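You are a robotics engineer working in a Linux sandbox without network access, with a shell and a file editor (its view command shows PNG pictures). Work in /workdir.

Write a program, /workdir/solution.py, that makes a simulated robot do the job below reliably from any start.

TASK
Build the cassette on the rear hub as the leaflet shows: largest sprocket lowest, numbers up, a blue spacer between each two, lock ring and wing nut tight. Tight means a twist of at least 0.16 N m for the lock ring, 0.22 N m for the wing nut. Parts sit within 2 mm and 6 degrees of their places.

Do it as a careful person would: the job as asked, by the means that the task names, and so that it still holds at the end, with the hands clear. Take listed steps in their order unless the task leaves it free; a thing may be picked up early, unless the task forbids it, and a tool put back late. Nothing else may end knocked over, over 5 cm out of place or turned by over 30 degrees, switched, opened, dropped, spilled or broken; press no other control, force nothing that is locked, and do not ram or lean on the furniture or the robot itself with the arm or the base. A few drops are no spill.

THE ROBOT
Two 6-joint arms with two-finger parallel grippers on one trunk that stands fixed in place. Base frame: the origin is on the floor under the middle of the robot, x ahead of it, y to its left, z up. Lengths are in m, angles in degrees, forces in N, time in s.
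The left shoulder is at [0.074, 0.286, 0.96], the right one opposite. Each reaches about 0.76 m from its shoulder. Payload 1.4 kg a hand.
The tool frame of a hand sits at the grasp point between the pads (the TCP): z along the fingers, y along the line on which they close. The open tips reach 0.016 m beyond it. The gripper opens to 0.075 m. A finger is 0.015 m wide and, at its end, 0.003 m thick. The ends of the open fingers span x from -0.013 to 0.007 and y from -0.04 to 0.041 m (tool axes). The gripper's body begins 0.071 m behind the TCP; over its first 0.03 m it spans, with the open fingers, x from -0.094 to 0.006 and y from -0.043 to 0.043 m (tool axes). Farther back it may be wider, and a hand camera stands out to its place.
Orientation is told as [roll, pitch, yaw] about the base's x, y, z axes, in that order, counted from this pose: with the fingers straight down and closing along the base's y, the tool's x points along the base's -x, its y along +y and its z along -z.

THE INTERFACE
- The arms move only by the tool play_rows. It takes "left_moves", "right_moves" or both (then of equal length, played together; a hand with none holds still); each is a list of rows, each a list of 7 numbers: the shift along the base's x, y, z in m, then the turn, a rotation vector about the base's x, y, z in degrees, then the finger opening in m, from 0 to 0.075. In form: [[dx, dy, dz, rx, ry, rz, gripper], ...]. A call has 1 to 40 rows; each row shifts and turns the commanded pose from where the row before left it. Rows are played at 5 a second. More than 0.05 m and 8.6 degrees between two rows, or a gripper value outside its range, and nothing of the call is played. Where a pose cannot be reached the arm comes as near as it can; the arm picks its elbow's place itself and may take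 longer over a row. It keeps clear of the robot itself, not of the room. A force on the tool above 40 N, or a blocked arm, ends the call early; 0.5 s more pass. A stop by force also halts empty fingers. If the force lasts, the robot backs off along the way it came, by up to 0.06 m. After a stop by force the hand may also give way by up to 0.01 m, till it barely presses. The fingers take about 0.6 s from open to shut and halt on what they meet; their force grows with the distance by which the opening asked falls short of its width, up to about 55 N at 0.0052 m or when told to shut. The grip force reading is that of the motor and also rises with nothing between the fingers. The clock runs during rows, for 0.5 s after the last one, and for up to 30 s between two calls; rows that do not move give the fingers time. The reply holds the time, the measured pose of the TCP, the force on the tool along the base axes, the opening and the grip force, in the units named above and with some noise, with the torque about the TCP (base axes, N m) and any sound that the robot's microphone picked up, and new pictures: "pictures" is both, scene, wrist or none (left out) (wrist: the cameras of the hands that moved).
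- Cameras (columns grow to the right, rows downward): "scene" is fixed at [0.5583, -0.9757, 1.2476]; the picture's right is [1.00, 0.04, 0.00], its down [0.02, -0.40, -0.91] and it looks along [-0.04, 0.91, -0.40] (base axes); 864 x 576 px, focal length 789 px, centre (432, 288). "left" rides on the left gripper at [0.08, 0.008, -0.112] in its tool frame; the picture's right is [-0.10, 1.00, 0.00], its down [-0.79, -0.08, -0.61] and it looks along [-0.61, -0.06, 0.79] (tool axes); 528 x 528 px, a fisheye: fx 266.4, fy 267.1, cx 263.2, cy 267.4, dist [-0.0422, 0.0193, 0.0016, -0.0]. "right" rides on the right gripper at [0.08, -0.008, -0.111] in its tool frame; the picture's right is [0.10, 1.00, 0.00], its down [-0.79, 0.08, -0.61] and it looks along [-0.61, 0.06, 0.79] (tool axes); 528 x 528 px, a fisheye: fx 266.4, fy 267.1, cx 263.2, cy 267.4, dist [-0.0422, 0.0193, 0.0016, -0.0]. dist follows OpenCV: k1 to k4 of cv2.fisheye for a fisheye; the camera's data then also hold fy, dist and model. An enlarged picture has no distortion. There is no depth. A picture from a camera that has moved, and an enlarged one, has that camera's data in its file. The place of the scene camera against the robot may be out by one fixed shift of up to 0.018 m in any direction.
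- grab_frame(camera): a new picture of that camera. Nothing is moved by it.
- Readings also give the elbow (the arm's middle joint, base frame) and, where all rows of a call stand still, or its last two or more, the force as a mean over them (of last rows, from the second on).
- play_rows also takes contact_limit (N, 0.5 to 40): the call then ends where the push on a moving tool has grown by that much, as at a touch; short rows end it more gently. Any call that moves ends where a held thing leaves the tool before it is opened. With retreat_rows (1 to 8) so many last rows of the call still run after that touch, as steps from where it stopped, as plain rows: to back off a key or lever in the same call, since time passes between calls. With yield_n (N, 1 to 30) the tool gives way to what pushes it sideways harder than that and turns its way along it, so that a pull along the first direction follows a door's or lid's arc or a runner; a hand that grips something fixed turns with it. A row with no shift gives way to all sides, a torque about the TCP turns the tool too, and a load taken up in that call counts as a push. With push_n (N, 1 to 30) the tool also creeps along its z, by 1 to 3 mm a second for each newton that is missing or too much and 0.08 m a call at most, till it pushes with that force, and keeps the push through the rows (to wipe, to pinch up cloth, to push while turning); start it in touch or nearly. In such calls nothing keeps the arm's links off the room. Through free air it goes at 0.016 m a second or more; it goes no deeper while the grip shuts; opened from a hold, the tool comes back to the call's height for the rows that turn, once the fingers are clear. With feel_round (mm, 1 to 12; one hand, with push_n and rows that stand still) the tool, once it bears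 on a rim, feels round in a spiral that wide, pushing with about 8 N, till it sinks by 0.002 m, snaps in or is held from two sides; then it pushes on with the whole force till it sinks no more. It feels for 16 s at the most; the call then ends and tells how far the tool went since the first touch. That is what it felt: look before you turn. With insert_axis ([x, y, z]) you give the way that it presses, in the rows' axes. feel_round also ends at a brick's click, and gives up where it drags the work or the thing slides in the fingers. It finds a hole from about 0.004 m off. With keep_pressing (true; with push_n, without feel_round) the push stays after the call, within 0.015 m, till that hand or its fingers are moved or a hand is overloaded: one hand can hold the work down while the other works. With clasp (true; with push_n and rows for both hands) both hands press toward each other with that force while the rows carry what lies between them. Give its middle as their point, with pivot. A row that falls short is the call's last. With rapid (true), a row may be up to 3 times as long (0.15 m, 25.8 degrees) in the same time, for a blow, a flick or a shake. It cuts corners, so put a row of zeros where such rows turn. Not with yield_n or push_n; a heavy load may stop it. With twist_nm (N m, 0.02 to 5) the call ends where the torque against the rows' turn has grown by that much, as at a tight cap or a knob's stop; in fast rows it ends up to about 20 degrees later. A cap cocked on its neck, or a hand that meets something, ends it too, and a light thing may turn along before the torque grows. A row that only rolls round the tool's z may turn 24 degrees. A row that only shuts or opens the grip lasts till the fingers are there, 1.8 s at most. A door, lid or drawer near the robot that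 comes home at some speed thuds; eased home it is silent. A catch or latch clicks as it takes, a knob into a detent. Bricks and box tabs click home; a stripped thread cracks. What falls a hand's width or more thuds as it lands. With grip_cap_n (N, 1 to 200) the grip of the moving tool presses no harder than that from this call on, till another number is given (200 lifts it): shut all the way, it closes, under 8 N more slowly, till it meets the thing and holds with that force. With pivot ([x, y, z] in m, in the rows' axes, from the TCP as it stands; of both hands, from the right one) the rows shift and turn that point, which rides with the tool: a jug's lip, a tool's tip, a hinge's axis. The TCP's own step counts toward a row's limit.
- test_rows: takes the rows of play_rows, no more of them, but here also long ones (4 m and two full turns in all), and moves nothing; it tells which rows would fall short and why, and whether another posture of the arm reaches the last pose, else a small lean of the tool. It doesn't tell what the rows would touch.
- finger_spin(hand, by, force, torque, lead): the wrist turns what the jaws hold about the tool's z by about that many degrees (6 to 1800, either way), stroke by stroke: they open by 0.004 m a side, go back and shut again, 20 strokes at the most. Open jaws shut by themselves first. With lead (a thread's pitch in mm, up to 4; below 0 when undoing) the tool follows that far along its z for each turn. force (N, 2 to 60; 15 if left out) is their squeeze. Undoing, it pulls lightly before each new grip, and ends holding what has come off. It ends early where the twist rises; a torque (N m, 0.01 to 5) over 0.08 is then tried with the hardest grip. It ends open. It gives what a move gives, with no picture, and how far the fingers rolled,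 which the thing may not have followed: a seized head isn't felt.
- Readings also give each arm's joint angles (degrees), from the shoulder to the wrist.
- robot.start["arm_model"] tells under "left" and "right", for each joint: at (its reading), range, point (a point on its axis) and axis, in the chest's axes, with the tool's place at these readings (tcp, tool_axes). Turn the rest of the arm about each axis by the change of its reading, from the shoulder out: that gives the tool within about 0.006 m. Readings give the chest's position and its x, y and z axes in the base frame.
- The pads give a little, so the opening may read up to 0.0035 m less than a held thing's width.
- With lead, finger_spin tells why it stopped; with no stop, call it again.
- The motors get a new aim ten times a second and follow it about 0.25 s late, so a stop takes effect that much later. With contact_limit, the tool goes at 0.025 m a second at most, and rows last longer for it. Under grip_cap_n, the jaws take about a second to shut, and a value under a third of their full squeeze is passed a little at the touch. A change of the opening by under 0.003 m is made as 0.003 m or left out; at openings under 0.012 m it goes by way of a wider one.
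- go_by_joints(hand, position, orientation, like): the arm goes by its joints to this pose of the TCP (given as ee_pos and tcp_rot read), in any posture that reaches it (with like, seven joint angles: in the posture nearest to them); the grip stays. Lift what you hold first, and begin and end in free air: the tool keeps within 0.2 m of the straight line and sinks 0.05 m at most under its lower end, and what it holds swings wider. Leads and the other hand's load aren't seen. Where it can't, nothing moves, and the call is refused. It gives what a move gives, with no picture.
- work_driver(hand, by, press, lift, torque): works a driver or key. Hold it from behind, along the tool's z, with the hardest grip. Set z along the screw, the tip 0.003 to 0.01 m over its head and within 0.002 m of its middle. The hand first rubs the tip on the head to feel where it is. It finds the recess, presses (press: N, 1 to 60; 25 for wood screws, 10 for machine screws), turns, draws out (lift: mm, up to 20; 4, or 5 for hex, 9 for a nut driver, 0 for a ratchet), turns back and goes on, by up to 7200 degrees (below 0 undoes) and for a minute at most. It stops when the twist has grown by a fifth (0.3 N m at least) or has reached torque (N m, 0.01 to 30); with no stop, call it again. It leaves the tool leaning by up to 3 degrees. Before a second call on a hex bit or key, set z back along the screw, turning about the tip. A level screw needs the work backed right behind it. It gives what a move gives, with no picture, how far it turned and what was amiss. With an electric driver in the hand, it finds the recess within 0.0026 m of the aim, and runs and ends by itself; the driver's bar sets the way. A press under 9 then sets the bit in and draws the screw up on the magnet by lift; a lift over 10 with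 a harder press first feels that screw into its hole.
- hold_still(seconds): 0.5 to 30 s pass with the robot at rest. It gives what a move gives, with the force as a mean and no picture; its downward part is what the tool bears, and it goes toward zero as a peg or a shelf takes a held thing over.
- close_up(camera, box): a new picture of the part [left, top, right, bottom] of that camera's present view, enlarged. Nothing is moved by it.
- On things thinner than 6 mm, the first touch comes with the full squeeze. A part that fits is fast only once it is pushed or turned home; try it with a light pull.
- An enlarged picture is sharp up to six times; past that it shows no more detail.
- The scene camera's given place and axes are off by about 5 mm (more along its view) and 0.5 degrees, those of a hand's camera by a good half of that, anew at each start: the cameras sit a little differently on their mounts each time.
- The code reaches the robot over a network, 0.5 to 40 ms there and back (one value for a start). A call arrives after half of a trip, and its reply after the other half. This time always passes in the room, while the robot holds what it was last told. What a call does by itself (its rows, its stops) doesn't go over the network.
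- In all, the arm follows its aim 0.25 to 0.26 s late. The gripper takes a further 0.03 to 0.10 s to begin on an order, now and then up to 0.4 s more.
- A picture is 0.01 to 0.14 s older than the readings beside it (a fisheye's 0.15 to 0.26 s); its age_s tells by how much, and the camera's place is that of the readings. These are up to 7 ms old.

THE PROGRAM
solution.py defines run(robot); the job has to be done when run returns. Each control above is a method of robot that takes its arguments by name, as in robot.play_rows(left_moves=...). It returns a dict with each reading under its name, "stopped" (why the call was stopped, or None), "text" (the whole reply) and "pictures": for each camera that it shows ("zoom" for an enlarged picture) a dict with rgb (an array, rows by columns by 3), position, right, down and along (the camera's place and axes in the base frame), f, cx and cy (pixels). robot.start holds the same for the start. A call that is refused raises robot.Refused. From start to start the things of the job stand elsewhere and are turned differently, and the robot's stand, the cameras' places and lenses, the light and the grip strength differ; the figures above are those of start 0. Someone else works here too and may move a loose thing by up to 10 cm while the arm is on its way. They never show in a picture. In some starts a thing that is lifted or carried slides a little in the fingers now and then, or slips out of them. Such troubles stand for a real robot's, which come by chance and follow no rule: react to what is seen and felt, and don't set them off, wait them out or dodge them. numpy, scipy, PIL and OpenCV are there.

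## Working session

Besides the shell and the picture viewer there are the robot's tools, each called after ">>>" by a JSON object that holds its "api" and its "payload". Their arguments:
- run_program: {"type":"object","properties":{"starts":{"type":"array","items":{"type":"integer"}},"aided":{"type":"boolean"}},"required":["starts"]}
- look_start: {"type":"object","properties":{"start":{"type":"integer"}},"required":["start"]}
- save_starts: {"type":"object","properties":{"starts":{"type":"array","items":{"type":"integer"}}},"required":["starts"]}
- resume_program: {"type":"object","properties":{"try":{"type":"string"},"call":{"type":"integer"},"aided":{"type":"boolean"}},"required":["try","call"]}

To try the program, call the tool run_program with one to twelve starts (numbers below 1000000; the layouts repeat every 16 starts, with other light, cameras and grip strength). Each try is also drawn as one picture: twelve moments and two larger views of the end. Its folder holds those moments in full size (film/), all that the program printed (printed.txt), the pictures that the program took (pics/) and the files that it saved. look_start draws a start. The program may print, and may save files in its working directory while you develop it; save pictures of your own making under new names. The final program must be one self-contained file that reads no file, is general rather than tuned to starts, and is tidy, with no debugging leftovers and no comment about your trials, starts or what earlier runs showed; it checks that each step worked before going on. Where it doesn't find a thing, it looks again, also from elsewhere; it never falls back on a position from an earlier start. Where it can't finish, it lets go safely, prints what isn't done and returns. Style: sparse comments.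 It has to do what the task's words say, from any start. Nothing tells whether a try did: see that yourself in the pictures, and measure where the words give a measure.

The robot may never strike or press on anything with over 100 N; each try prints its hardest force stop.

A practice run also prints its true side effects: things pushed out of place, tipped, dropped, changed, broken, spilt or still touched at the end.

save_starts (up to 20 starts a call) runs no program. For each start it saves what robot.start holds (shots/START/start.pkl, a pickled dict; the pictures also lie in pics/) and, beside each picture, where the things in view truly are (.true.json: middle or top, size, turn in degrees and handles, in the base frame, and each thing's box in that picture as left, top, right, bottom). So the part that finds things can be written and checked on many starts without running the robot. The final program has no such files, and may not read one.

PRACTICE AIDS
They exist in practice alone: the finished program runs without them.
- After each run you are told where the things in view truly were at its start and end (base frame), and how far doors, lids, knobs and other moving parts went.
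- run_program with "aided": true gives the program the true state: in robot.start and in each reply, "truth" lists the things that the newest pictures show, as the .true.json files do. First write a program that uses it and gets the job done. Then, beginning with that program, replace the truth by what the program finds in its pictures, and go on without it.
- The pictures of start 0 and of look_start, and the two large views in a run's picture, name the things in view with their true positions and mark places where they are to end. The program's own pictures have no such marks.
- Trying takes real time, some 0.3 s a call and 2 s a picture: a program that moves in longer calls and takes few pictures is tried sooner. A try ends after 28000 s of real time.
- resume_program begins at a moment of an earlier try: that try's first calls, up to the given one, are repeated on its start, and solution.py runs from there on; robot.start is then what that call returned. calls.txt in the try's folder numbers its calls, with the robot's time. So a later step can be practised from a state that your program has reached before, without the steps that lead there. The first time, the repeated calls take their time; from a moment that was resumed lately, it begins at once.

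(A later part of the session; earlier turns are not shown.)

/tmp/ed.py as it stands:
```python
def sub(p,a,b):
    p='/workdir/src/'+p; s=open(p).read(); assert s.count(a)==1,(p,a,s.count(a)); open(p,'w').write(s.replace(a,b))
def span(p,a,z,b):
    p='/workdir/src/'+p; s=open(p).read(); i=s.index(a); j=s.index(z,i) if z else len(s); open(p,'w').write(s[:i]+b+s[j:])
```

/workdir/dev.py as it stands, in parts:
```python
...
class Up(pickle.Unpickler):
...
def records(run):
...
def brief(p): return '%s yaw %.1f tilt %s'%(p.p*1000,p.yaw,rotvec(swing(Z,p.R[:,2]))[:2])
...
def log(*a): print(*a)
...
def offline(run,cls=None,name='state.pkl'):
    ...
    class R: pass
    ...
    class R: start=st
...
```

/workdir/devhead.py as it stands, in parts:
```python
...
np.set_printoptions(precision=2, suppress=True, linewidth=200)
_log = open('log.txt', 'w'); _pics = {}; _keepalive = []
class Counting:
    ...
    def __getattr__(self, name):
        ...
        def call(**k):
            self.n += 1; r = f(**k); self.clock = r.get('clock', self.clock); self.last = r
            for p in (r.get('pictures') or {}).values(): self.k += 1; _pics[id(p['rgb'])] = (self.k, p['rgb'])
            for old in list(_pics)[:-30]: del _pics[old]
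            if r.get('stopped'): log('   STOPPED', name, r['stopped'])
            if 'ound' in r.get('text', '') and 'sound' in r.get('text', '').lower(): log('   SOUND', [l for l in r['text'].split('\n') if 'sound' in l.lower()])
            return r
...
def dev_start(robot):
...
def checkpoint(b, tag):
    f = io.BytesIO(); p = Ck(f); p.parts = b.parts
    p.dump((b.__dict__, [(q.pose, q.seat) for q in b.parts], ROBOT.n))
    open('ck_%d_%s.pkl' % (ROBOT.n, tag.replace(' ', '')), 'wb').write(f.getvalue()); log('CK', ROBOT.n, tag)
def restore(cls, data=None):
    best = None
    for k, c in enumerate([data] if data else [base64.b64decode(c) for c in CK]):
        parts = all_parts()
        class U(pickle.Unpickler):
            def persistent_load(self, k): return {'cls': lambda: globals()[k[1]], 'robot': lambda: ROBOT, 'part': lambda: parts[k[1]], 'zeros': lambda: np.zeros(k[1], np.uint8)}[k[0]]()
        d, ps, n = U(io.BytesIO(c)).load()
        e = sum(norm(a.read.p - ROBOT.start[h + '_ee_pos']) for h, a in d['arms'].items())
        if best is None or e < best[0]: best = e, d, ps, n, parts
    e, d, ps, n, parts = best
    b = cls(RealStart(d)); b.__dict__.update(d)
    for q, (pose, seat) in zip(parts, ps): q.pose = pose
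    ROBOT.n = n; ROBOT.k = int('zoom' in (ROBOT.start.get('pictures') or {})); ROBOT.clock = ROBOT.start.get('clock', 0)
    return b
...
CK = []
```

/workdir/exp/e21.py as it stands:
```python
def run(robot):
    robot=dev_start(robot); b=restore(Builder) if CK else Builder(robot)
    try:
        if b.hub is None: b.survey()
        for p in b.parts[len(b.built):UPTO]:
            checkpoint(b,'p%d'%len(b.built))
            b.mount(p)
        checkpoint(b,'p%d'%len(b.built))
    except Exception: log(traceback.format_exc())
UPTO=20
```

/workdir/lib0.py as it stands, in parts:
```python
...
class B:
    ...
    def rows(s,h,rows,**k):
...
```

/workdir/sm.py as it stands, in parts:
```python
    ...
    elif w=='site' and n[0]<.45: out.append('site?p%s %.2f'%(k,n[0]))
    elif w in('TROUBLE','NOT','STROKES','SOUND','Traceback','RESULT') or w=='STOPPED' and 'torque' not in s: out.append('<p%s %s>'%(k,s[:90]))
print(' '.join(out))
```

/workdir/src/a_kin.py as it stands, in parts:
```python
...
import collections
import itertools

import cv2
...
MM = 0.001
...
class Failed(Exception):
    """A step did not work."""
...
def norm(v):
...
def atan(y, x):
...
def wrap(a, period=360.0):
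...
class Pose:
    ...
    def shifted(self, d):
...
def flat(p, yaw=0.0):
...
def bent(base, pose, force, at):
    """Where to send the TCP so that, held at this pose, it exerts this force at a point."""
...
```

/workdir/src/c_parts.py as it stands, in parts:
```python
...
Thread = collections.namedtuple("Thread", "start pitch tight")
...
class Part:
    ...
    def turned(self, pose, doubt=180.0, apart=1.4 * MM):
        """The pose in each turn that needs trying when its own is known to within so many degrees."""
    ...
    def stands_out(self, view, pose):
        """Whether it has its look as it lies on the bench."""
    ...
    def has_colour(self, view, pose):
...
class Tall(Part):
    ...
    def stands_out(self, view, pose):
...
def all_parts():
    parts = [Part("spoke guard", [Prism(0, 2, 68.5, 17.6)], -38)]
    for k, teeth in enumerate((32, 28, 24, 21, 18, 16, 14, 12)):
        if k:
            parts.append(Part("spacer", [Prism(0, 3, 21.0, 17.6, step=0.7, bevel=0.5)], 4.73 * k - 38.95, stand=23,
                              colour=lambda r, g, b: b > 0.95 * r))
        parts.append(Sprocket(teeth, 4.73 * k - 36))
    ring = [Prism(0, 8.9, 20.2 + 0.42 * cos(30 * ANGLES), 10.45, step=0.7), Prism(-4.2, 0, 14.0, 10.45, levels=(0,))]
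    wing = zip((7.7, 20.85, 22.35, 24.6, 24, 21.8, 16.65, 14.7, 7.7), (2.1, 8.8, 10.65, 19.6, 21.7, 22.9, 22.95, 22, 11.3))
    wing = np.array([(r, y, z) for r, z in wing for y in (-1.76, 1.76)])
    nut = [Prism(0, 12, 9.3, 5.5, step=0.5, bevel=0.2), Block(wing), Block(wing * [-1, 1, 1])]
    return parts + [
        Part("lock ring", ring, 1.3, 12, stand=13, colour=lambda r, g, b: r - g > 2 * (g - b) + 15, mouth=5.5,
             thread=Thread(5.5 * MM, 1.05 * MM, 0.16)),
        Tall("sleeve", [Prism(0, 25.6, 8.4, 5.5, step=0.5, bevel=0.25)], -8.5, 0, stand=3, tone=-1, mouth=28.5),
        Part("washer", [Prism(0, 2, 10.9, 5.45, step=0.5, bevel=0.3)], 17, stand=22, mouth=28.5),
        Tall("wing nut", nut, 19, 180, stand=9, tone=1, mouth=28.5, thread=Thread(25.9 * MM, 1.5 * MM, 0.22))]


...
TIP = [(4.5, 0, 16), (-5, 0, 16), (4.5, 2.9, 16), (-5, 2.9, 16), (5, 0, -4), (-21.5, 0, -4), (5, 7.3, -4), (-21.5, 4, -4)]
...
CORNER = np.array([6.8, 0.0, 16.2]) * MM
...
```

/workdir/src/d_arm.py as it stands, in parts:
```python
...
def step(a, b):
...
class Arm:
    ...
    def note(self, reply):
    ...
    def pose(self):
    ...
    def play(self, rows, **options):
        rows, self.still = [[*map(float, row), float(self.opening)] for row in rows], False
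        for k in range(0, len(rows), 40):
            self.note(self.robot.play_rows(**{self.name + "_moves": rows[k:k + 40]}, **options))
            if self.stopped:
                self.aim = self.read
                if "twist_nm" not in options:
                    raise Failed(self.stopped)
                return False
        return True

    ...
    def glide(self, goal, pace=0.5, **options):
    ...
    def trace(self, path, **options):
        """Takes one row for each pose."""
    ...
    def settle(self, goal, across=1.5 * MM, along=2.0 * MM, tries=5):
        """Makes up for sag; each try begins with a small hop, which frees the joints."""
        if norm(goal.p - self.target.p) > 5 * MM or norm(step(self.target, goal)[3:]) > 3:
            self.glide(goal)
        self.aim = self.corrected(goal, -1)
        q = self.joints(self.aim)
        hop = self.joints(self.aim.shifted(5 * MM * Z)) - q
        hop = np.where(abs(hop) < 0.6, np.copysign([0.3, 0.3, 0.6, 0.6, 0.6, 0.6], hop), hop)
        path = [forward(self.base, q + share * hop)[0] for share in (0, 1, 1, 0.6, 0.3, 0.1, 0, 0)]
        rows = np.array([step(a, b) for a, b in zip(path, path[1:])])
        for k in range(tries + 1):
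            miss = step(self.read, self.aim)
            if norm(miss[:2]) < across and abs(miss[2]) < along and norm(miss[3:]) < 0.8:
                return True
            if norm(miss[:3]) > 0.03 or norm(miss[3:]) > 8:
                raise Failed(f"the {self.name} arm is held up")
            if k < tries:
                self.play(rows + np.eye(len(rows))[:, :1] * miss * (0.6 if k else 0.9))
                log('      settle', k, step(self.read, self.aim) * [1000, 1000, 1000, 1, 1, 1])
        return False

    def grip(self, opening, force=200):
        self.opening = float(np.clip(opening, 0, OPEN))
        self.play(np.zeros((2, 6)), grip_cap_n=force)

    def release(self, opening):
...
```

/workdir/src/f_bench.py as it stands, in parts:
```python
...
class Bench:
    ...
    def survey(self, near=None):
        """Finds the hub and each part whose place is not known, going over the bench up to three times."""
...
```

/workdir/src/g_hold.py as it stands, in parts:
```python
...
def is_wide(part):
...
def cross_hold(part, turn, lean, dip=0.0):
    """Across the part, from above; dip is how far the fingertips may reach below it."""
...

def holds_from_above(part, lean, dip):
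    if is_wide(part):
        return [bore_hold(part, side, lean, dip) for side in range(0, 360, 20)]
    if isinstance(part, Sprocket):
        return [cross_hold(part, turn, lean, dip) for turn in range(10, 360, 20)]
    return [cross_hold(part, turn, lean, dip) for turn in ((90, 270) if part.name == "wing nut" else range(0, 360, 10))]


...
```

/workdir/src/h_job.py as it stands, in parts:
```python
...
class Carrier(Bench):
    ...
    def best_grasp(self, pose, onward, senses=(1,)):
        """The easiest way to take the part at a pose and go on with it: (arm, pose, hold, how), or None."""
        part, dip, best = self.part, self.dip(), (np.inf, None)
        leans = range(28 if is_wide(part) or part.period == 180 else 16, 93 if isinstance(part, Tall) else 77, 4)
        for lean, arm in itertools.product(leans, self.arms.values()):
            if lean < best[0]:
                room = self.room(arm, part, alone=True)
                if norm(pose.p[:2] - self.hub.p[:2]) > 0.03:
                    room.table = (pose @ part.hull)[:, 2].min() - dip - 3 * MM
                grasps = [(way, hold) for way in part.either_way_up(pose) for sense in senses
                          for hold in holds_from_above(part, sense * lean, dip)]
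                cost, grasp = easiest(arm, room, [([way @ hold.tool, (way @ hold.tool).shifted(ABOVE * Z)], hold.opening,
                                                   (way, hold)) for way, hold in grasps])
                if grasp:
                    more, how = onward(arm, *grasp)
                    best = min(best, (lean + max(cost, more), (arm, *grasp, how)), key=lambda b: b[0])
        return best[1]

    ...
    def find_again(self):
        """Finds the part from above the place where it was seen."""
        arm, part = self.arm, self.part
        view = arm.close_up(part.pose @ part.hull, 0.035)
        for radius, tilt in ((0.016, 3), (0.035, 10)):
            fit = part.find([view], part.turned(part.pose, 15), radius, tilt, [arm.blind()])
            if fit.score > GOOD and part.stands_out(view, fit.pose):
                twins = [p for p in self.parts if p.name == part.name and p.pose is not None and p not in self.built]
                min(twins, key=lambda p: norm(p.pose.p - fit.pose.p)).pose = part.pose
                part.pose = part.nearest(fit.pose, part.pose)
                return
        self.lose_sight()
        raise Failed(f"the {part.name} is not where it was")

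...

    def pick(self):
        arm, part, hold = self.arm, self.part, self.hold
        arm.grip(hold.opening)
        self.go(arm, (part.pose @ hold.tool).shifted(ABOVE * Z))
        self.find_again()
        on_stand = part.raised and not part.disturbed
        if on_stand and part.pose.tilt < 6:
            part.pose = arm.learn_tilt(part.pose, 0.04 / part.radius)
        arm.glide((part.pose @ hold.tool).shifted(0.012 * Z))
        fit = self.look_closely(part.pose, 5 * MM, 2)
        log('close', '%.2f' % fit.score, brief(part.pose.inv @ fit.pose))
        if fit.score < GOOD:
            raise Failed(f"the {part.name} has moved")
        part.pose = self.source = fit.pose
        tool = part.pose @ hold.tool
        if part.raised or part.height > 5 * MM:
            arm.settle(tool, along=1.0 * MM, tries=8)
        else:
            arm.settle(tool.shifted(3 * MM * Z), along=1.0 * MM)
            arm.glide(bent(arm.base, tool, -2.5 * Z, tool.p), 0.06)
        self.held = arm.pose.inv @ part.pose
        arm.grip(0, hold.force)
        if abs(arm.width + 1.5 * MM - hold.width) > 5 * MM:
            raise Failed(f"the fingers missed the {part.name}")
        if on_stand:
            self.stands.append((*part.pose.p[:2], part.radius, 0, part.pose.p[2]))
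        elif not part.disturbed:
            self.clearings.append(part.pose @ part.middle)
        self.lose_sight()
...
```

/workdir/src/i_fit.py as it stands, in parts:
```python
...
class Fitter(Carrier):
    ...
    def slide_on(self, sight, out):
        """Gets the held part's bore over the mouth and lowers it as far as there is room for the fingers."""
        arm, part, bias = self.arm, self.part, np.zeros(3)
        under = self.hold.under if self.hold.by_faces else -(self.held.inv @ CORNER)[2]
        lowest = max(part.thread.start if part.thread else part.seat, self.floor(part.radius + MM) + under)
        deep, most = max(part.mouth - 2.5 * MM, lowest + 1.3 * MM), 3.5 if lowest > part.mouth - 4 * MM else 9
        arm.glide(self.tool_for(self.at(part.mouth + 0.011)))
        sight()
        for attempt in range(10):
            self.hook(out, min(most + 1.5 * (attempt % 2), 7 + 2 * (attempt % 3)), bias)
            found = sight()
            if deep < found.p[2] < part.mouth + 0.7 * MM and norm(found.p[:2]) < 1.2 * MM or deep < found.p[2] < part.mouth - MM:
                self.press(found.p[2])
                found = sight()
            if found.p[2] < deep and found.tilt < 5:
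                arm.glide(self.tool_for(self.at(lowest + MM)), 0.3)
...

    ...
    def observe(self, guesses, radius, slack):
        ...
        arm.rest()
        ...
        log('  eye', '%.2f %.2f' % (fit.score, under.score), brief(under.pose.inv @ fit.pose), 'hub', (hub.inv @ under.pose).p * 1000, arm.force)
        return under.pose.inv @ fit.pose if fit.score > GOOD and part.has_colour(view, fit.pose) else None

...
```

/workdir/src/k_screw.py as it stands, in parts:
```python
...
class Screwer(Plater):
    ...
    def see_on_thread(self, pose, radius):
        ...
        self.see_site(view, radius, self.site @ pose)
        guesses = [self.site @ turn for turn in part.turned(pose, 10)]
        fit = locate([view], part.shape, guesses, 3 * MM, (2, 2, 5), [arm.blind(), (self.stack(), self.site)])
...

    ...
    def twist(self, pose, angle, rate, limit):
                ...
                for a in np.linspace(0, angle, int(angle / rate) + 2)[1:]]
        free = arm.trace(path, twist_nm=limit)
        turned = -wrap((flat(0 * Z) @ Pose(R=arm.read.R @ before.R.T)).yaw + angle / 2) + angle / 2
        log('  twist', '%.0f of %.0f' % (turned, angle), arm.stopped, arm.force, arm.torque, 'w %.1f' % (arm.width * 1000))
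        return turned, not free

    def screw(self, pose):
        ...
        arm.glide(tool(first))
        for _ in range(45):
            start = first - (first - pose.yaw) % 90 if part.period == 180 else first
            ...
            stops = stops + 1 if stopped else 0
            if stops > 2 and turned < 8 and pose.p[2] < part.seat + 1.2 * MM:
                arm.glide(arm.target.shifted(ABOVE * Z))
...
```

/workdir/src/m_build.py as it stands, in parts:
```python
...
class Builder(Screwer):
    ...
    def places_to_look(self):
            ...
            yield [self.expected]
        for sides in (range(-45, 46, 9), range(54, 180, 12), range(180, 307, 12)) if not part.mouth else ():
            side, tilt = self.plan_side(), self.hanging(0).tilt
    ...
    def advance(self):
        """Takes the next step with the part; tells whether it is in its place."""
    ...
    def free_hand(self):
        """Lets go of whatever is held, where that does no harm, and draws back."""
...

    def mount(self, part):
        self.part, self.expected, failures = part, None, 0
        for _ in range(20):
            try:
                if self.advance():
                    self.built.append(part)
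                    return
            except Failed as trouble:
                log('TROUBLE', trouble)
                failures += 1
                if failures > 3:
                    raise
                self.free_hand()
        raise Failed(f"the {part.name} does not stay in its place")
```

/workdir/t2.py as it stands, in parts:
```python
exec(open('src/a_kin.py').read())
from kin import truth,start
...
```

```bash
cd /workdir && cat > /tmp/f.py <<'EOF'
exec(open('/workdir/ed.py').read())
span('d_arm.py',"        for k in range(tries + 1):\n            miss","    def grip(","""        added, high = np.zeros(6), np.inf
        for k in range(tries + 1):
            miss = step(self.read, self.aim)
            if norm(miss[:2]) < across and abs(miss[2]) < along and norm(miss[3:]) < 0.8:
                return True
            if norm(miss[:3]) > 0.03 or norm(miss[3:]) > 8:
                raise Failed(f"the {self.name} arm is held up")
            if k > 1 and -miss[2] > max(3.5 * MM, 0.75 * high):  # it stands on something
                self.play([-added / 2] * 2)
                break
            if k < tries:
                high, miss = -miss[2], miss * (0.6 if k else 0.9)
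                added += miss
                self.play(rows + np.eye(len(rows))[:, :1] * miss)
                log('      settle', k, step(self.read, self.aim) * [1000, 1000, 1000, 1, 1, 1])
        return False

""")
sub('d_arm.py',"""                if "twist_nm" not in options:
                    raise Failed(self.stopped)
                return False""","""                if "twist_nm" not in options and "grip_cap_n" not in options:
                    raise Failed(self.stopped)
                return False""")
sub('d_arm.py',"""        self.play(np.zeros((2, 6)), grip_cap_n=force)
""","""        for _ in range(2):
            if self.play(np.zeros((2, 6)), grip_cap_n=force):
                return
""")
sub('g_hold.py',"""def holds_from_above(part, lean, dip):
""","""def tips_hold(part, pose, turn, lean):
    \"\"\"By the wing tips; where the nut lies on its side, with both fingertips down on the bench.\"\"\"
    hold = cross_hold(part, turn, lean)
    if pose.tilt > 60:
        tool, axis = pose @ hold.tool, pose.R[:, 2]
        tool = tool.turned(axis * wrap(atan(-tool.R[2, 1], np.cross(axis, tool.R[:, 1])[2]), 180), pose.p)
        gap = (tool @ (np.array(TIP) * MM))[:, 2].min() - (pose @ part.hull)[:, 2].min()
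        hold.tool = pose.inv @ tool @ Pose(Z * gap / max(-tool.R[2, 2], 0.5))
    return hold


def holds_from_above(part, pose, lean, dip):
    if part.name == "wing nut":
        return [tips_hold(part, pose, turn, lean) for turn in (90, 270)]
""")
sub('g_hold.py',"""((90, 270) if part.name == "wing nut" else range(0, 360, 10))]""","""range(0, 360, 10)]""")
sub('h_job.py',"holds_from_above(part, sense * lean, dip)","holds_from_above(part, way, sense * lean, dip)")
sub('h_job.py',"""        leans = range(28 if is_wide(part) or part.period == 180 else 16, 93 if isinstance(part, Tall) else 77, 4)
""","""        leans = range(60, 93, 4) if pose.tilt > 60 else range(28 if is_wide(part) or part.period == 180 else 16, 77, 4)
""")
sub('h_job.py',"part.stands_out(view","part.has_colour(view")
span('h_job.py',"        if part.raised or part.height > 5 * MM:\n","        self.held = arm.pose.inv @ part.pose","""        if part.raised or (tool @ CORNER)[2] > part.pose.p[2] + MM:
            arm.settle(tool, along=1.0 * MM, tries=8)
        else:
            self.touch_down(tool)
""")
sub('h_job.py',"    def pick(self):\n","""    def touch_down(self, tool):
        \"\"\"Lowers the fingertips onto what the part lies on.\"\"\"
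        arm = self.arm
        for _ in range(2):
            arm.settle(tool.shifted(3 * MM * Z), along=1.0 * MM)
            high = arm.read.p[2] - arm.aim.p[2]
            if high < 2.5 * MM:
                break
            tool = tool.shifted((high + 3 * MM) * Z)
        arm.glide(bent(arm.base, tool, -2.5 * Z, tool.p), 0.06)

    def pick(self):
""")
sub('i_fit.py',"if found.p[2] < deep and found.tilt < 5:","if found.p[2] < deep and found.tilt < 5 or found.p[2] < part.mouth - 5 * MM:")
sub('k_screw.py',"part.turned(pose, 10)","part.turned(pose, 25)")
sub('k_screw.py',"        free = arm.trace(path, twist_nm=limit)\n","        arm.trace(path, twist_nm=limit)\n")
sub('k_screw.py',"return turned, not free",'return turned, "torque" in (arm.stopped or "")')
sub('k_screw.py',"if stops > 2 and turned < 8 and pose","if stops > 2 and pose")
sub('k_screw.py',"range(45)","range(60)")
sub('c_parts.py',"Thread(25.9 * MM, 1.5 * MM, 0.22)","Thread(25.2 * MM, 1.0 * MM, 0.22)")
sub('m_build.py',"""        for sides in (range""","""        if part.thread:
            yield [turn for z in (part.seat, part.thread.start) for turn in part.turned(flat(z * Z), apart=2.5 * MM)]
        for sides in (range""")
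EOF
python3 - < /tmp/f.py; W=150 ./lg.sh 039_start103 'settle' | sed -n '/p77 .*=====/,/p89/p'; cat > /tmp/f.py <<'EOF'
from dev import *
for r in records('runs/039_start103'):
    if r['views'][0]['rgb'] in (78,79,80,86,87,88): print(r['views'][0]['rgb'],r['where'],'%.2f'%r['score'],brief(r['pose']))
b=offline('runs/017_start8',Builder); p=b.parts[19]
for L in (60,76,92):
  for h in holds_from_above(p,p.pose,L,0):
    t=p.pose@h.tool; print(L,t.R[2],(t@CORNER)[2]-p.pose.p[2],(t@(np.array(TIP)*MM))[:,2].min()-p.pose.p[2])
EOF
python3 - < /tmp/f.py
```

```text
[p77 306.6s] ===== sleeve left lean 20 yaw 130 slant 0
[p79 313.4s] close 0.89 [-0.49 -0.43 0.6] yaw 0.0 tilt [-0.45 0.11]
[p80 324.9s] held 0.70 [0.79 -1.58 0.66] yaw -0.0 tilt [-0.06 -0.64] w 15.3 corner [-3.21 5.41 10.82]
[p80 327.4s] STOPPED play_rows stopped in row 6 (left hand): the held thing left the tool; the commanded pose is now the measured one
[p80 327.4s] TROUBLE stopped in row 6 (left hand): the held thing left the tool; the commanded pose is now the measured one
[p81 336.6s] eye 0.37 0.83 [0.6 -2.78 -11.22] yaw 129.9 tilt [5.23 -6.29] hub [-1.02 0.68 0.] [-0.7 -0.4 -0.8]
[p81 336.6s] NOT ON HUB
[p86 340.7s] ===== sleeve left lean 20 yaw 130 slant 0
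[p88 353.5s] close 0.88 [-0.13 -0.31 0.51] yaw 0.0 tilt [-0.48 0.06]
[p89 362.5s] held 0.72 [0.82 0.34 1.12] yaw 0.0 tilt [0.06 -0.01] w 15.3 corner [-2.11 3.49 10.84]
78 find<find_again 0.82 [ 268.59 -169.54  753.23] yaw -0.0 tilt [ 0.28 -0.2 ]
79 look_closely<pick 0.89 [ 268.1  -169.97  753.82] yaw -0.0 tilt [-0.17 -0.09]
80 see_held<pick 0.70 [ 266.96 -169.25  792.14] yaw 0.1 tilt [ 0.35 -0.22]
86 find<scan 0.82 [ 265.02 -165.27  747.62] yaw 0.0 tilt [-0.44  0.91]
87 find<find_again 0.85 [ 268.35 -174.79  753.39] yaw -0.0 tilt [ 0.27 -0.17]
88 look_closely<pick 0.88 [ 268.22 -175.11  753.9 ] yaw -0.0 tilt [-0.22 -0.11]
60 [-0.51  0.    0.86] -0.009545680708403448 -0.026018103348749433
60 [ 0.49  0.   -0.87] -0.0036785506329041207 -0.009298470653799296
76 [-0.25  0.    0.97] -0.009707508611449422 -0.02880249552395142
76 [ 0.23  0.   -0.97] -0.006756736488255033 -0.009298470653799407
92 [0.02 0.   1.  ] -0.008044524265550135 -0.02893393853118853
92 [-0.05  0.   -1.  ] -0.009602269192836688 -0.009298470653799518
```

```bash
cd /workdir && cat > /tmp/f.py <<'EOF'
exec(open('/workdir/ed.py').read())
sub('d_arm.py',"""            self.note(self.robot.play_rows(**{self.name + "_moves": rows[k:k + 40]}, **options))
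            if self.stopped:
""","""            try:
                self.note(self.robot.play_rows(**{self.name + "_moves": rows[k:k + 40]}, **options))
            except self.robot.Refused as refusal:
                self.stopped = str(refusal)
            if self.stopped:
""")
span('m_build.py',"    def mount(self, part):",None,"""    def mount(self, part):
        self.part, self.expected, troubles = part, None, []
        for _ in range(24):
            try:
                if troubles and troubles[-1] is not None:
                    troubles.append(None)
                    self.free_hand()
                if self.advance():
                    self.built.append(part)
                    return
            except Failed as trouble:
                log('TROUBLE', trouble)
                troubles.append(trouble)
                if len(troubles) > 10:
                    raise
        raise Failed(f"the {part.name} does not stay in its place")
""")
span('m_build.py',"    def mount(self, part):",None,"""    def mount(self, part):
        self.part, self.expected, failures, clear = part, None, 0, True
        for _ in range(24):
            try:
                if not clear:
                    self.free_hand()
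                    clear = True
                if self.advance():
                    self.built.append(part)
                    return
            except Failed as trouble:
                log('TROUBLE', trouble)
                failures, clear = failures + 1, False
                if failures > 5:
                    raise
        raise Failed(f"the {part.name} does not stay in its place")

    def stand_back(self):
        for move in (self.free_hand, *[functools.partial(self.park, arm) for arm in self.arms.values()]):
            try:
                move()
            except Failed as trouble:
                print("Cannot stand back:", trouble)


def run(robot):
    builder = Builder(robot)
    try:
        builder.survey()
        for part in builder.parts:
            builder.mount(part)
        print("The cassette is built.")
    except Exception as trouble:
        print(f"Stopped: {trouble}. Not done:", ", ".join(part.name for part in builder.parts[len(builder.built):]))
    builder.stand_back()
""")
sub('a_kin.py',"import itertools\n","import functools\nimport itertools\n")
s=open('/workdir/devhead.py').read()
s=s.replace("""            if r.get('stopped'): log(""","""            for t in r.get('truth') or []:
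                c = np.array(t['centre']); known = _known.setdefault(t['name'], [])
                if (c[2] < .785 or 'hub' in t['name']) and not any(norm(c - k) < .005 for k in known):
                    if self.clock > 50 and not any(abs(c[2] - .763) < .003 and _first.get(t['name'], 0) < (7 if t['name'] == 'spacer' else 1) for _ in [0]): log('TRUTH', t['name'], c * 1000, t.get('yaw'))
                    known.append(c); _first[t['name']] = _first.get(t['name'], 0) + 1
            if r.get('stopped'): log(""").replace("_log = open(","_known = {}; _first = {}\n_log = open(")
open('/workdir/devhead.py','w').write(s)
open('/workdir/exp/e21.py','w').write('''def run(robot):
    robot=dev_start(robot); b=restore(Builder) if CK else Builder(robot)
    try:
        if b.hub is None: b.survey()
        for p in b.parts[len(b.built):UPTO]:
            checkpoint(b,'p%d'%len(b.built))
            b.mount(p)
        checkpoint(b,'p%d'%len(b.built))
    except Exception: log(traceback.format_exc())
    log('RESULT',len(b.built))
    b.stand_back()
UPTO=20
''')
s=open('/workdir/sm.py').read().replace("'RESULT')","'RESULT','TRUTH')"); open('/workdir/sm.py','w').write(s)
s=open('/workdir/devhead.py').read().replace("[(q.pose, q.seat) for q in b.parts]","[(q.pose, (q.disturbed, q.raised)) for q in b.parts]").replace("for q, (pose, seat) in zip(parts, ps): q.pose = pose","for q, (pose, (q.disturbed, q.raised)) in zip(parts, ps): q.pose = pose")
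open('/workdir/devhead.py','w').write(s)
EOF
python3 - < /tmp/f.py; python3 - <<'EOF'
for q,(a,(q_x,b)) in []: pass
class A: pass
P=[A(),A()]
for q,(pose,(q.d,q.r)) in zip(P,[(1,(2,3)),(4,(5,6))]): pass
print(P[0].d,P[1].r)
EOF
sed -n '/def put_down/,/def see_held/p' src/h_job.py | head -5; ./mk.sh exp/e21.py
```

```text
2 6
    def put_down(self, pose):
        """Sets the held part down at a pose."""
        arm, part, tool = self.arm, self.part, pose @ self.held.inv
        self.go(arm, tool.shifted(ABOVE * Z))
        arm.settle(tool.shifted(3 * MM * Z), 1.0 * MM, 1.5 * MM)
```

>>> {"api": "run_program", "payload": {"starts": [208,209,210,213,214,215,216,217], "aided": true}}

```text
start 208: the program ran to its end; ended at 1924 s after 1311 calls; force stops 0; side effects: none; picture: runs/040_start208/film.png
truly, at the start (base frame, m): rear hub middle [0.544, 0.0, 0.829], turned -90.0 degrees; spoke guard middle [0.65, 0.346, 0.762], turned -88.0 degrees; thirty-two tooth sprocket middle [0.655, 0.186, 0.762], turned -88.0 degrees; spacer middle [0.535, -0.211, 0.764], turned -90.0 degrees; twenty-eight tooth sprocket middle [0.49, 0.346, 0.762], turned -88.0 degrees; spacer middle [0.535, -0.291, 0.764], turned -90.0 degrees; twenty-four tooth sprocket middle [0.489, 0.181, 0.762], turned -88.0 degrees; spacer middle [0.435, -0.126, 0.764], turned -90.0 degrees; twenty-one tooth sprocket middle [0.618, -0.137, 0.762], turned -90.0 degrees; spacer middle [0.46, -0.196, 0.764], turned -90.0 degrees; eighteen tooth sprocket middle [0.622, -0.367, 0.762], turned -90.0 degrees; spacer middle [0.468, -0.266, 0.764], turned -90.0 degrees; sixteen tooth sprocket middle [0.625, -0.255, 0.762], turned -90.0 degrees; spacer middle [0.455, -0.336, 0.764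], turned -90.0 degrees; fourteen tooth sprocket middle [0.512, -0.127, 0.762], turned -90.0 degrees; spacer middle [0.388, -0.181, 0.764], turned -90.0 degrees
truly, at the end (base frame, m): rear hub middle [0.544, 0.0, 0.829], turned -90.0 degrees; spoke guard middle [0.544, 0.0, 0.853], turned -107.0 degrees; thirty-two tooth sprocket middle [0.543, 0.001, 0.855], turned -51.0 degrees; twenty-eight tooth sprocket middle [0.543, 0.001, 0.86], turned -50.0 degrees; spacer middle [0.545, -0.001, 0.881], turned -61.0 degrees; twenty-four tooth sprocket middle [0.543, 0.001, 0.864], turned -50.0 degrees; spacer middle [0.545, -0.001, 0.862], turned -66.0 degrees; twenty-one tooth sprocket middle [0.544, 0.001, 0.869], turned -49.0 degrees; spacer middle [0.545, -0.001, 0.867], turned -80.0 degrees; eighteen tooth sprocket middle [0.543, 0.0, 0.874], turned -10.0 degrees; spacer middle [0.545, -0.001, 0.876], turned -60.0 degrees; sixteen tooth sprocket middle [0.544, 0.001, 0.878], turned -49.0 degrees; spacer middle [0.545, -0.001, 0.885], turned -50.0 degrees; fourteen tooth sprocket middle [0.544, 0.001, 0.883], turned -88.0 degrees; spacer middle [0.544, -0.001, 0.857], turned -79.0 degrees; twelve tooth sprocket middle [0.544, 0.001, 0.888], turned -50.0 degrees

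start 209: the program ran to its end; ended at 613 s after 771 calls; force stops 0; side effects: none; picture: runs/040_start209/film.png
truly, at the start (base frame, m): rear hub middle [0.54, 0.05, 0.829], turned -90.0 degrees; spoke guard middle [0.581, 0.41, 0.762], turned -96.0 degrees; thirty-two tooth sprocket middle [0.564, 0.251, 0.762], turned -96.0 degrees; spacer middle [0.539, -0.162, 0.764], turned -89.0 degrees; twenty-eight tooth sprocket middle [0.423, 0.432, 0.762], turned -96.0 degrees; spacer middle [0.539, -0.242, 0.764], turned -89.0 degrees; twenty-four tooth sprocket middle [0.399, 0.269, 0.762], turned -96.0 degrees; spacer middle [0.438, -0.078, 0.764], turned -89.0 degrees; twenty-one tooth sprocket middle [0.621, -0.087, 0.762], turned -89.0 degrees; spacer middle [0.463, -0.147, 0.764], turned -89.0 degrees; eighteen tooth sprocket middle [0.627, -0.317, 0.762], turned -89.0 degrees; spacer middle [0.472, -0.217, 0.764], turned -89.0 degrees; sixteen tooth sprocket middle [0.629, -0.205, 0.762], turned -89.0 degrees; spacer middle [0.46, -0.288, 0.764], turned -89.0 degrees; fourteen tooth sprocket middle [0.515, -0.078, 0.762], turned -89.0 degrees; spacer middle [0.391, -0.133, 0.764], turned -89.0 degrees
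truly, at the end (base frame, m): rear hub middle [0.554, 0.043, 0.829], turned -79.0 degrees; spoke guard middle [0.534, 0.124, 0.773], turned 51.0 degrees; thirty-two tooth sprocket middle [0.564, 0.252, 0.762], turned -96.0 degrees; spacer middle [0.539, -0.162, 0.764], turned -89.0 degrees; twenty-eight tooth sprocket middle [0.423, 0.432, 0.762], turned -96.0 degrees; spacer middle [0.539, -0.242, 0.764], turned -89.0 degrees; twenty-four tooth sprocket middle [0.399, 0.269, 0.762], turned -96.0 degrees; spacer middle [0.438, -0.078, 0.764], turned -89.0 degrees; twenty-one tooth sprocket middle [0.621, -0.087, 0.762], turned -89.0 degrees; spacer middle [0.463, -0.147, 0.764], turned -89.0 degrees; eighteen tooth sprocket middle [0.627, -0.317, 0.762], turned -89.0 degrees; spacer middle [0.472, -0.217, 0.764], turned -89.0 degrees; sixteen tooth sprocket middle [0.629, -0.205, 0.762], turned -89.0 degrees; spacer middle [0.46, -0.288, 0.764], turned -89.0 degrees; fourteen tooth sprocket middle [0.515, -0.079, 0.762], turned -89.0 degrees; spacer middle [0.391, -0.133, 0.764], turned -89.0 degrees

start 210: the program ran to its end; ended at 886 s after 688 calls; force stops 0; side effects: none; picture: runs/040_start210/film.png
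truly, at the start (base frame, m): rear hub middle [0.49, 0.2, 0.829], turned -90.0 degrees; spoke guard middle [0.584, 0.533, 0.762], turned -89.0 degrees; thirty-two tooth sprocket middle [0.587, 0.373, 0.762], turned -89.0 degrees; spacer middle [0.485, -0.011, 0.764], turned -90.0 degrees; twenty-eight tooth sprocket middle [0.425, 0.536, 0.762], turned -89.0 degrees; spacer middle [0.485, -0.091, 0.764], turned -90.0 degrees; twenty-four tooth sprocket middle [0.421, 0.37, 0.762], turned -89.0 degrees; spacer middle [0.385, 0.074, 0.764], turned -90.0 degrees; twenty-one tooth sprocket middle [0.568, 0.063, 0.762], turned -90.0 degrees; spacer middle [0.41, 0.004, 0.764], turned -90.0 degrees; eighteen tooth sprocket middle [0.572, -0.167, 0.762], turned -90.0 degrees; spacer middle [0.418, -0.066, 0.764], turned -90.0 degrees; sixteen tooth sprocket middle [0.575, -0.055, 0.762], turned -90.0 degrees; spacer middle [0.405, -0.136, 0.764], turned -90.0 degrees; fourteen tooth sprocket middle [0.462, 0.073, 0.762], turned -90.0 degrees; spacer middle [0.338, 0.019, 0.764], turned -90.0 degrees
truly, at the end (base frame, m): rear hub middle [0.49, 0.2, 0.829], turned -90.0 degrees; spoke guard middle [0.49, 0.2, 0.853], turned -130.0 degrees; thirty-two tooth sprocket middle [0.492, 0.2, 0.855], turned -169.0 degrees; spacer middle [0.485, -0.011, 0.764], turned -90.0 degrees; twenty-eight tooth sprocket middle [0.491, 0.201, 0.86], turned -129.0 degrees; spacer middle [0.485, -0.091, 0.764], turned -90.0 degrees; twenty-four tooth sprocket middle [0.491, 0.201, 0.864], turned -131.0 degrees; spacer middle [0.49, 0.2, 0.857], turned -73.0 degrees; twenty-one tooth sprocket middle [0.491, 0.201, 0.869], turned -130.0 degrees; spacer middle [0.49, 0.199, 0.867], turned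 -61.0 degrees; eighteen tooth sprocket middle [0.572, -0.168, 0.762], turned -89.0 degrees; spacer middle [0.418, -0.065, 0.764], turned -90.0 degrees; sixteen tooth sprocket middle [0.575, -0.055, 0.762], turned -90.0 degrees; spacer middle [0.491, 0.2, 0.872], turned -52.0 degrees; fourteen tooth sprocket middle [0.462, 0.073, 0.762], turned -90.0 degrees; spacer middle [0.49, 0.2, 0.862], turned -61.0 degrees

start 213: the program ran to its end; ended at 1690 s after 1200 calls; force stops 0; side effects: none; picture: runs/040_start213/film.png
truly, at the start (base frame, m): rear hub middle [0.438, 0.152, 0.829], turned -88.0 degrees; spoke guard middle [0.568, 0.498, 0.762], turned -90.0 degrees; thirty-two tooth sprocket middle [0.569, 0.338, 0.762], turned -90.0 degrees; spacer middle [0.435, -0.061, 0.764], turned -90.0 degrees; twenty-eight tooth sprocket middle [0.41, 0.503, 0.762], turned -90.0 degrees; spacer middle [0.435, -0.141, 0.764], turned -90.0 degrees; twenty-four tooth sprocket middle [0.403, 0.338, 0.762], turned -90.0 degrees; spacer middle [0.335, 0.024, 0.764], turned -90.0 degrees; twenty-one tooth sprocket middle [0.518, 0.013, 0.762], turned -90.0 degrees; spacer middle [0.36, -0.046, 0.764], turned -90.0 degrees; eighteen tooth sprocket middle [0.522, -0.217, 0.762], turned -90.0 degrees; spacer middle [0.368, -0.116, 0.764], turned -90.0 degrees; sixteen tooth sprocket middle [0.525, -0.105, 0.762], turned -90.0 degrees; spacer middle [0.355, -0.186, 0.764], turned -90.0 degrees; fourteen tooth sprocket middle [0.412, 0.023, 0.762], turned -90.0 degrees; spacer middle [0.288, -0.031, 0.764], turned -90.0 degrees
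truly, at the end (base frame, m): rear hub middle [0.437, 0.151, 0.829], turned -89.0 degrees; spoke guard middle [0.437, 0.151, 0.853], turned -111.0 degrees; thirty-two tooth sprocket middle [0.436, 0.153, 0.855], turned -50.0 degrees; spacer middle [0.438, 0.151, 0.872], turned -69.0 degrees; twenty-eight tooth sprocket middle [0.437, 0.153, 0.86], turned -90.0 degrees; spacer middle [0.438, 0.151, 0.867], turned -60.0 degrees; twenty-four tooth sprocket middle [0.437, 0.153, 0.864], turned -89.0 degrees; spacer middle [0.438, 0.151, 0.885], turned -59.0 degrees; twenty-one tooth sprocket middle [0.437, 0.152, 0.869], turned -49.0 degrees; spacer middle [0.438, 0.151, 0.876], turned -60.0 degrees; eighteen tooth sprocket middle [0.436, 0.151, 0.874], turned -10.0 degrees; spacer middle [0.438, 0.151, 0.857], turned -54.0 degrees; sixteen tooth sprocket middle [0.437, 0.152, 0.878], turned -90.0 degrees; spacer middle [0.437, 0.15, 0.862], turned -49.0 degrees; fourteen tooth sprocket middle [0.437, 0.152, 0.883], turned -90.0 degrees; spacer middle [0.438, 0.151, 0.881], turned -58.0 degrees

start 214: the program ran to its end; ended at 740 s after 567 calls; force stops 0; side effects: none; picture: runs/040_start214/film.png
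truly, at the start (base frame, m): rear hub middle [0.575, 0.15, 0.829], turned 164.0 degrees; spoke guard middle [0.583, 0.476, 0.762], turned -95.0 degrees; thirty-two tooth sprocket middle [0.57, 0.317, 0.762], turned -95.0 degrees; spacer middle [0.557, -0.064, 0.764], turned -90.0 degrees; twenty-eight tooth sprocket middle [0.425, 0.494, 0.762], turned -95.0 degrees; spacer middle [0.558, -0.144, 0.764], turned -90.0 degrees; twenty-four tooth sprocket middle [0.404, 0.33, 0.762], turned -95.0 degrees; spacer middle [0.457, 0.02, 0.764], turned -90.0 degrees; twenty-one tooth sprocket middle [0.64, 0.011, 0.762], turned -90.0 degrees; spacer middle [0.482, -0.05, 0.764], turned -90.0 degrees; eighteen tooth sprocket middle [0.645, -0.22, 0.762], turned -90.0 degrees; spacer middle [0.491, -0.119, 0.764], turned -90.0 degrees; sixteen tooth sprocket middle [0.647, -0.108, 0.762], turned -90.0 degrees; spacer middle [0.478, -0.19, 0.764], turned -90.0 degrees; fourteen tooth sprocket middle [0.534, 0.019, 0.762], turned -90.0 degrees; spacer middle [0.41, -0.035, 0.764], turned -90.0 degrees
truly, at the end (base frame, m): rear hub middle [0.575, 0.15, 0.829], turned 164.0 degrees; spoke guard middle [0.575, 0.15, 0.853], turned -128.0 degrees; thirty-two tooth sprocket middle [0.576, 0.152, 0.855], turned -116.0 degrees; spacer middle [0.557, -0.064, 0.764], turned -90.0 degrees; twenty-eight tooth sprocket middle [0.576, 0.152, 0.86], turned -116.0 degrees; spacer middle [0.558, -0.144, 0.764], turned -90.0 degrees; twenty-four tooth sprocket middle [0.576, 0.151, 0.864], turned -115.0 degrees; spacer middle [0.456, 0.02, 0.764], turned -90.0 degrees; twenty-one tooth sprocket middle [0.649, 0.005, 0.762], turned -91.0 degrees; spacer middle [0.576, 0.149, 0.867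], turned -66.0 degrees; eighteen tooth sprocket middle [0.645, -0.22, 0.762], turned -90.0 degrees; spacer middle [0.575, 0.149, 0.862], turned -66.0 degrees; sixteen tooth sprocket middle [0.647, -0.108, 0.762], turned -90.0 degrees; spacer middle [0.478, -0.19, 0.764], turned -90.0 degrees; fourteen tooth sprocket middle [0.533, 0.019, 0.762], turned -90.0 degrees; spacer middle [0.575, 0.149, 0.857], turned -66.0 degrees

start 215: the program ran to its end; ended at 981 s after 1162 calls; force stops 0; side effects: none; picture: runs/040_start215/film.png
truly, at the start (base frame, m): rear hub middle [0.39, 0.15, 0.829], turned -90.0 degrees; spoke guard middle [0.429, 0.489, 0.762], turned -99.0 degrees; thirty-two tooth sprocket middle [0.406, 0.331, 0.762], turned -99.0 degrees; spacer middle [0.424, -0.062, 0.764], turned -92.0 degrees; twenty-eight tooth sprocket middle [0.272, 0.517, 0.762], turned -99.0 degrees; spacer middle [0.421, -0.142, 0.764], turned -92.0 degrees; twenty-four tooth sprocket middle [0.241, 0.355, 0.762], turned -99.0 degrees; spacer middle [0.327, 0.026, 0.764], turned -92.0 degrees; twenty-one tooth sprocket middle [0.509, 0.009, 0.762], turned -92.0 degrees; spacer middle [0.349, -0.045, 0.764], turned -92.0 degrees; eighteen tooth sprocket middle [0.506, -0.221, 0.762], turned -92.0 degrees; spacer middle [0.355, -0.115, 0.764], turned -92.0 degrees; sixteen tooth sprocket middle [0.512, -0.109, 0.762], turned -92.0 degrees; spacer middle [0.34, -0.184, 0.764], turned -92.0 degrees; fourteen tooth sprocket middle [0.403, 0.022, 0.762], turned -92.0 degrees; spacer middle [0.278, -0.027, 0.764], turned -92.0 degrees
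truly, at the end (base frame, m): rear hub middle [0.39, 0.15, 0.829], turned -90.0 degrees; spoke guard middle [0.39, 0.15, 0.856], turned -120.0 degrees; thirty-two tooth sprocket middle [0.393, 0.157, 0.886], turned -128.0 degrees; spacer middle [0.424, -0.062, 0.764], turned -92.0 degrees; twenty-eight tooth sprocket middle [0.272, 0.517, 0.762], turned -99.0 degrees; spacer middle [0.421, -0.142, 0.764], turned -92.0 degrees; twenty-four tooth sprocket middle [0.241, 0.355, 0.762], turned -99.0 degrees; spacer middle [0.327, 0.026, 0.764], turned -92.0 degrees; twenty-one tooth sprocket middle [0.509, 0.009, 0.762], turned -92.0 degrees; spacer middle [0.349, -0.045, 0.764], turned -92.0 degrees; eighteen tooth sprocket middle [0.506, -0.221, 0.762], turned -92.0 degrees; spacer middle [0.355, -0.115, 0.764], turned -92.0 degrees; sixteen tooth sprocket middle [0.512, -0.109, 0.762], turned -92.0 degrees; spacer middle [0.34, -0.184, 0.764], turned -92.0 degrees; fourteen tooth sprocket middle [0.403, 0.022, 0.762], turned -92.0 degrees; spacer middle [0.278, -0.027, 0.764], turned -92.0 degrees

start 216: the program ran to its end; ended at 1689 s after 1236 calls; force stops 0; side effects: none; picture: runs/040_start216/film.png
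truly, at the start (base frame, m): rear hub middle [0.44, 0.15, 0.829], turned -90.0 degrees; spoke guard middle [0.501, 0.504, 0.762], turned -86.0 degrees; thirty-two tooth sprocket middle [0.514, 0.345, 0.762], turned -86.0 degrees; spacer middle [0.428, -0.067, 0.764], turned -89.0 degrees; twenty-eight tooth sprocket middle [0.342, 0.497, 0.762], turned -86.0 degrees; spacer middle [0.429, -0.147, 0.764], turned -89.0 degrees; twenty-four tooth sprocket middle [0.348, 0.332, 0.762], turned -86.0 degrees; spacer middle [0.327, 0.017, 0.764], turned -89.0 degrees; twenty-one tooth sprocket middle [0.51, 0.008, 0.762], turned -89.0 degrees; spacer middle [0.353, -0.052, 0.764], turned -89.0 degrees; eighteen tooth sprocket middle [0.516, -0.222, 0.762], turned -89.0 degrees; spacer middle [0.361, -0.122, 0.764], turned -89.0 degrees; sixteen tooth sprocket middle [0.518, -0.11, 0.762], turned -89.0 degrees; spacer middle [0.349, -0.192, 0.764], turned -89.0 degrees; fourteen tooth sprocket middle [0.404, 0.017, 0.762], turned -89.0 degrees; spacer middle [0.28, -0.038, 0.764], turned -89.0 degrees
truly, at the end (base frame, m): rear hub middle [0.44, 0.15, 0.829], turned -90.0 degrees; spoke guard middle [0.44, 0.15, 0.853], turned -102.0 degrees; thirty-two tooth sprocket middle [0.439, 0.152, 0.855], turned -52.0 degrees; spacer middle [0.44, 0.15, 0.885], turned -59.0 degrees; twenty-eight tooth sprocket middle [0.44, 0.152, 0.86], turned -91.0 degrees; spacer middle [0.441, 0.149, 0.872], turned -48.0 degrees; twenty-four tooth sprocket middle [0.439, 0.151, 0.864], turned -51.0 degrees; spacer middle [0.44, 0.149, 0.876], turned -58.0 degrees; twenty-one tooth sprocket middle [0.439, 0.151, 0.869], turned -51.0 degrees; spacer middle [0.441, 0.15, 0.881], turned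 -51.0 degrees; eighteen tooth sprocket middle [0.439, 0.15, 0.874], turned -11.0 degrees; spacer middle [0.44, 0.149, 0.857], turned -60.0 degrees; sixteen tooth sprocket middle [0.44, 0.151, 0.878], turned -90.0 degrees; spacer middle [0.44, 0.149, 0.867], turned -51.0 degrees; fourteen tooth sprocket middle [0.44, 0.151, 0.883], turned -91.0 degrees; spacer middle [0.44, 0.149, 0.862], turned -59.0 degrees

start 217: the program ran to its end; ended at 227 s after 202 calls; force stops 0; side effects: none; picture: runs/040_start217/film.png
truly, at the start (base frame, m): rear hub middle [0.49, 0.1, 0.829], turned -90.0 degrees; spoke guard middle [0.562, 0.437, 0.762], turned -96.0 degrees; thirty-two tooth sprocket middle [0.547, 0.278, 0.762], turned -96.0 degrees; spacer middle [0.499, -0.112, 0.764], turned -87.0 degrees; twenty-eight tooth sprocket middle [0.405, 0.458, 0.762], turned -96.0 degrees; spacer middle [0.503, -0.192, 0.764], turned -87.0 degrees; twenty-four tooth sprocket middle [0.381, 0.294, 0.762], turned -96.0 degrees; spacer middle [0.395, -0.032, 0.764], turned -87.0 degrees; twenty-one tooth sprocket middle [0.579, -0.034, 0.762], turned -87.0 degrees; spacer middle [0.423, -0.101, 0.764], turned -87.0 degrees; eighteen tooth sprocket middle [0.593, -0.264, 0.762], turned -87.0 degrees; spacer middle [0.435, -0.17, 0.764], turned -87.0 degrees; sixteen tooth sprocket middle [0.591, -0.152, 0.762], turned -87.0 degrees; spacer middle [0.425, -0.241, 0.764], turned -87.0 degrees; fourteen tooth sprocket middle [0.472, -0.03, 0.762], turned -87.0 degrees; spacer middle [0.351, -0.089, 0.764], turned -87.0 degrees
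truly, at the end (base frame, m): rear hub middle [0.49, 0.1, 0.829], turned -90.0 degrees; spoke guard middle [0.49, 0.1, 0.853], turned -139.0 degrees; thirty-two tooth sprocket middle [0.545, 0.275, 0.762], turned -100.0 degrees; spacer middle [0.499, -0.112, 0.764], turned -87.0 degrees; twenty-eight tooth sprocket middle [0.404, 0.461, 0.762], turned -96.0 degrees; spacer middle [0.503, -0.192, 0.764], turned -87.0 degrees; twenty-four tooth sprocket middle [0.382, 0.297, 0.762], turned -95.0 degrees; spacer middle [0.395, -0.032, 0.764], turned -87.0 degrees; twenty-one tooth sprocket middle [0.579, -0.034, 0.762], turned -87.0 degrees; spacer middle [0.423, -0.101, 0.764], turned -87.0 degrees; eighteen tooth sprocket middle [0.593, -0.264, 0.762], turned -87.0 degrees; spacer middle [0.435, -0.17, 0.764], turned -87.0 degrees; sixteen tooth sprocket middle [0.591, -0.152, 0.762], turned -87.0 degrees; spacer middle [0.425, -0.241, 0.764], turned -87.0 degrees; fourteen tooth sprocket middle [0.472, -0.03, 0.762], turned -87.0 degrees; spacer middle [0.351, -0.089, 0.764], turned -87.0 degrees
```

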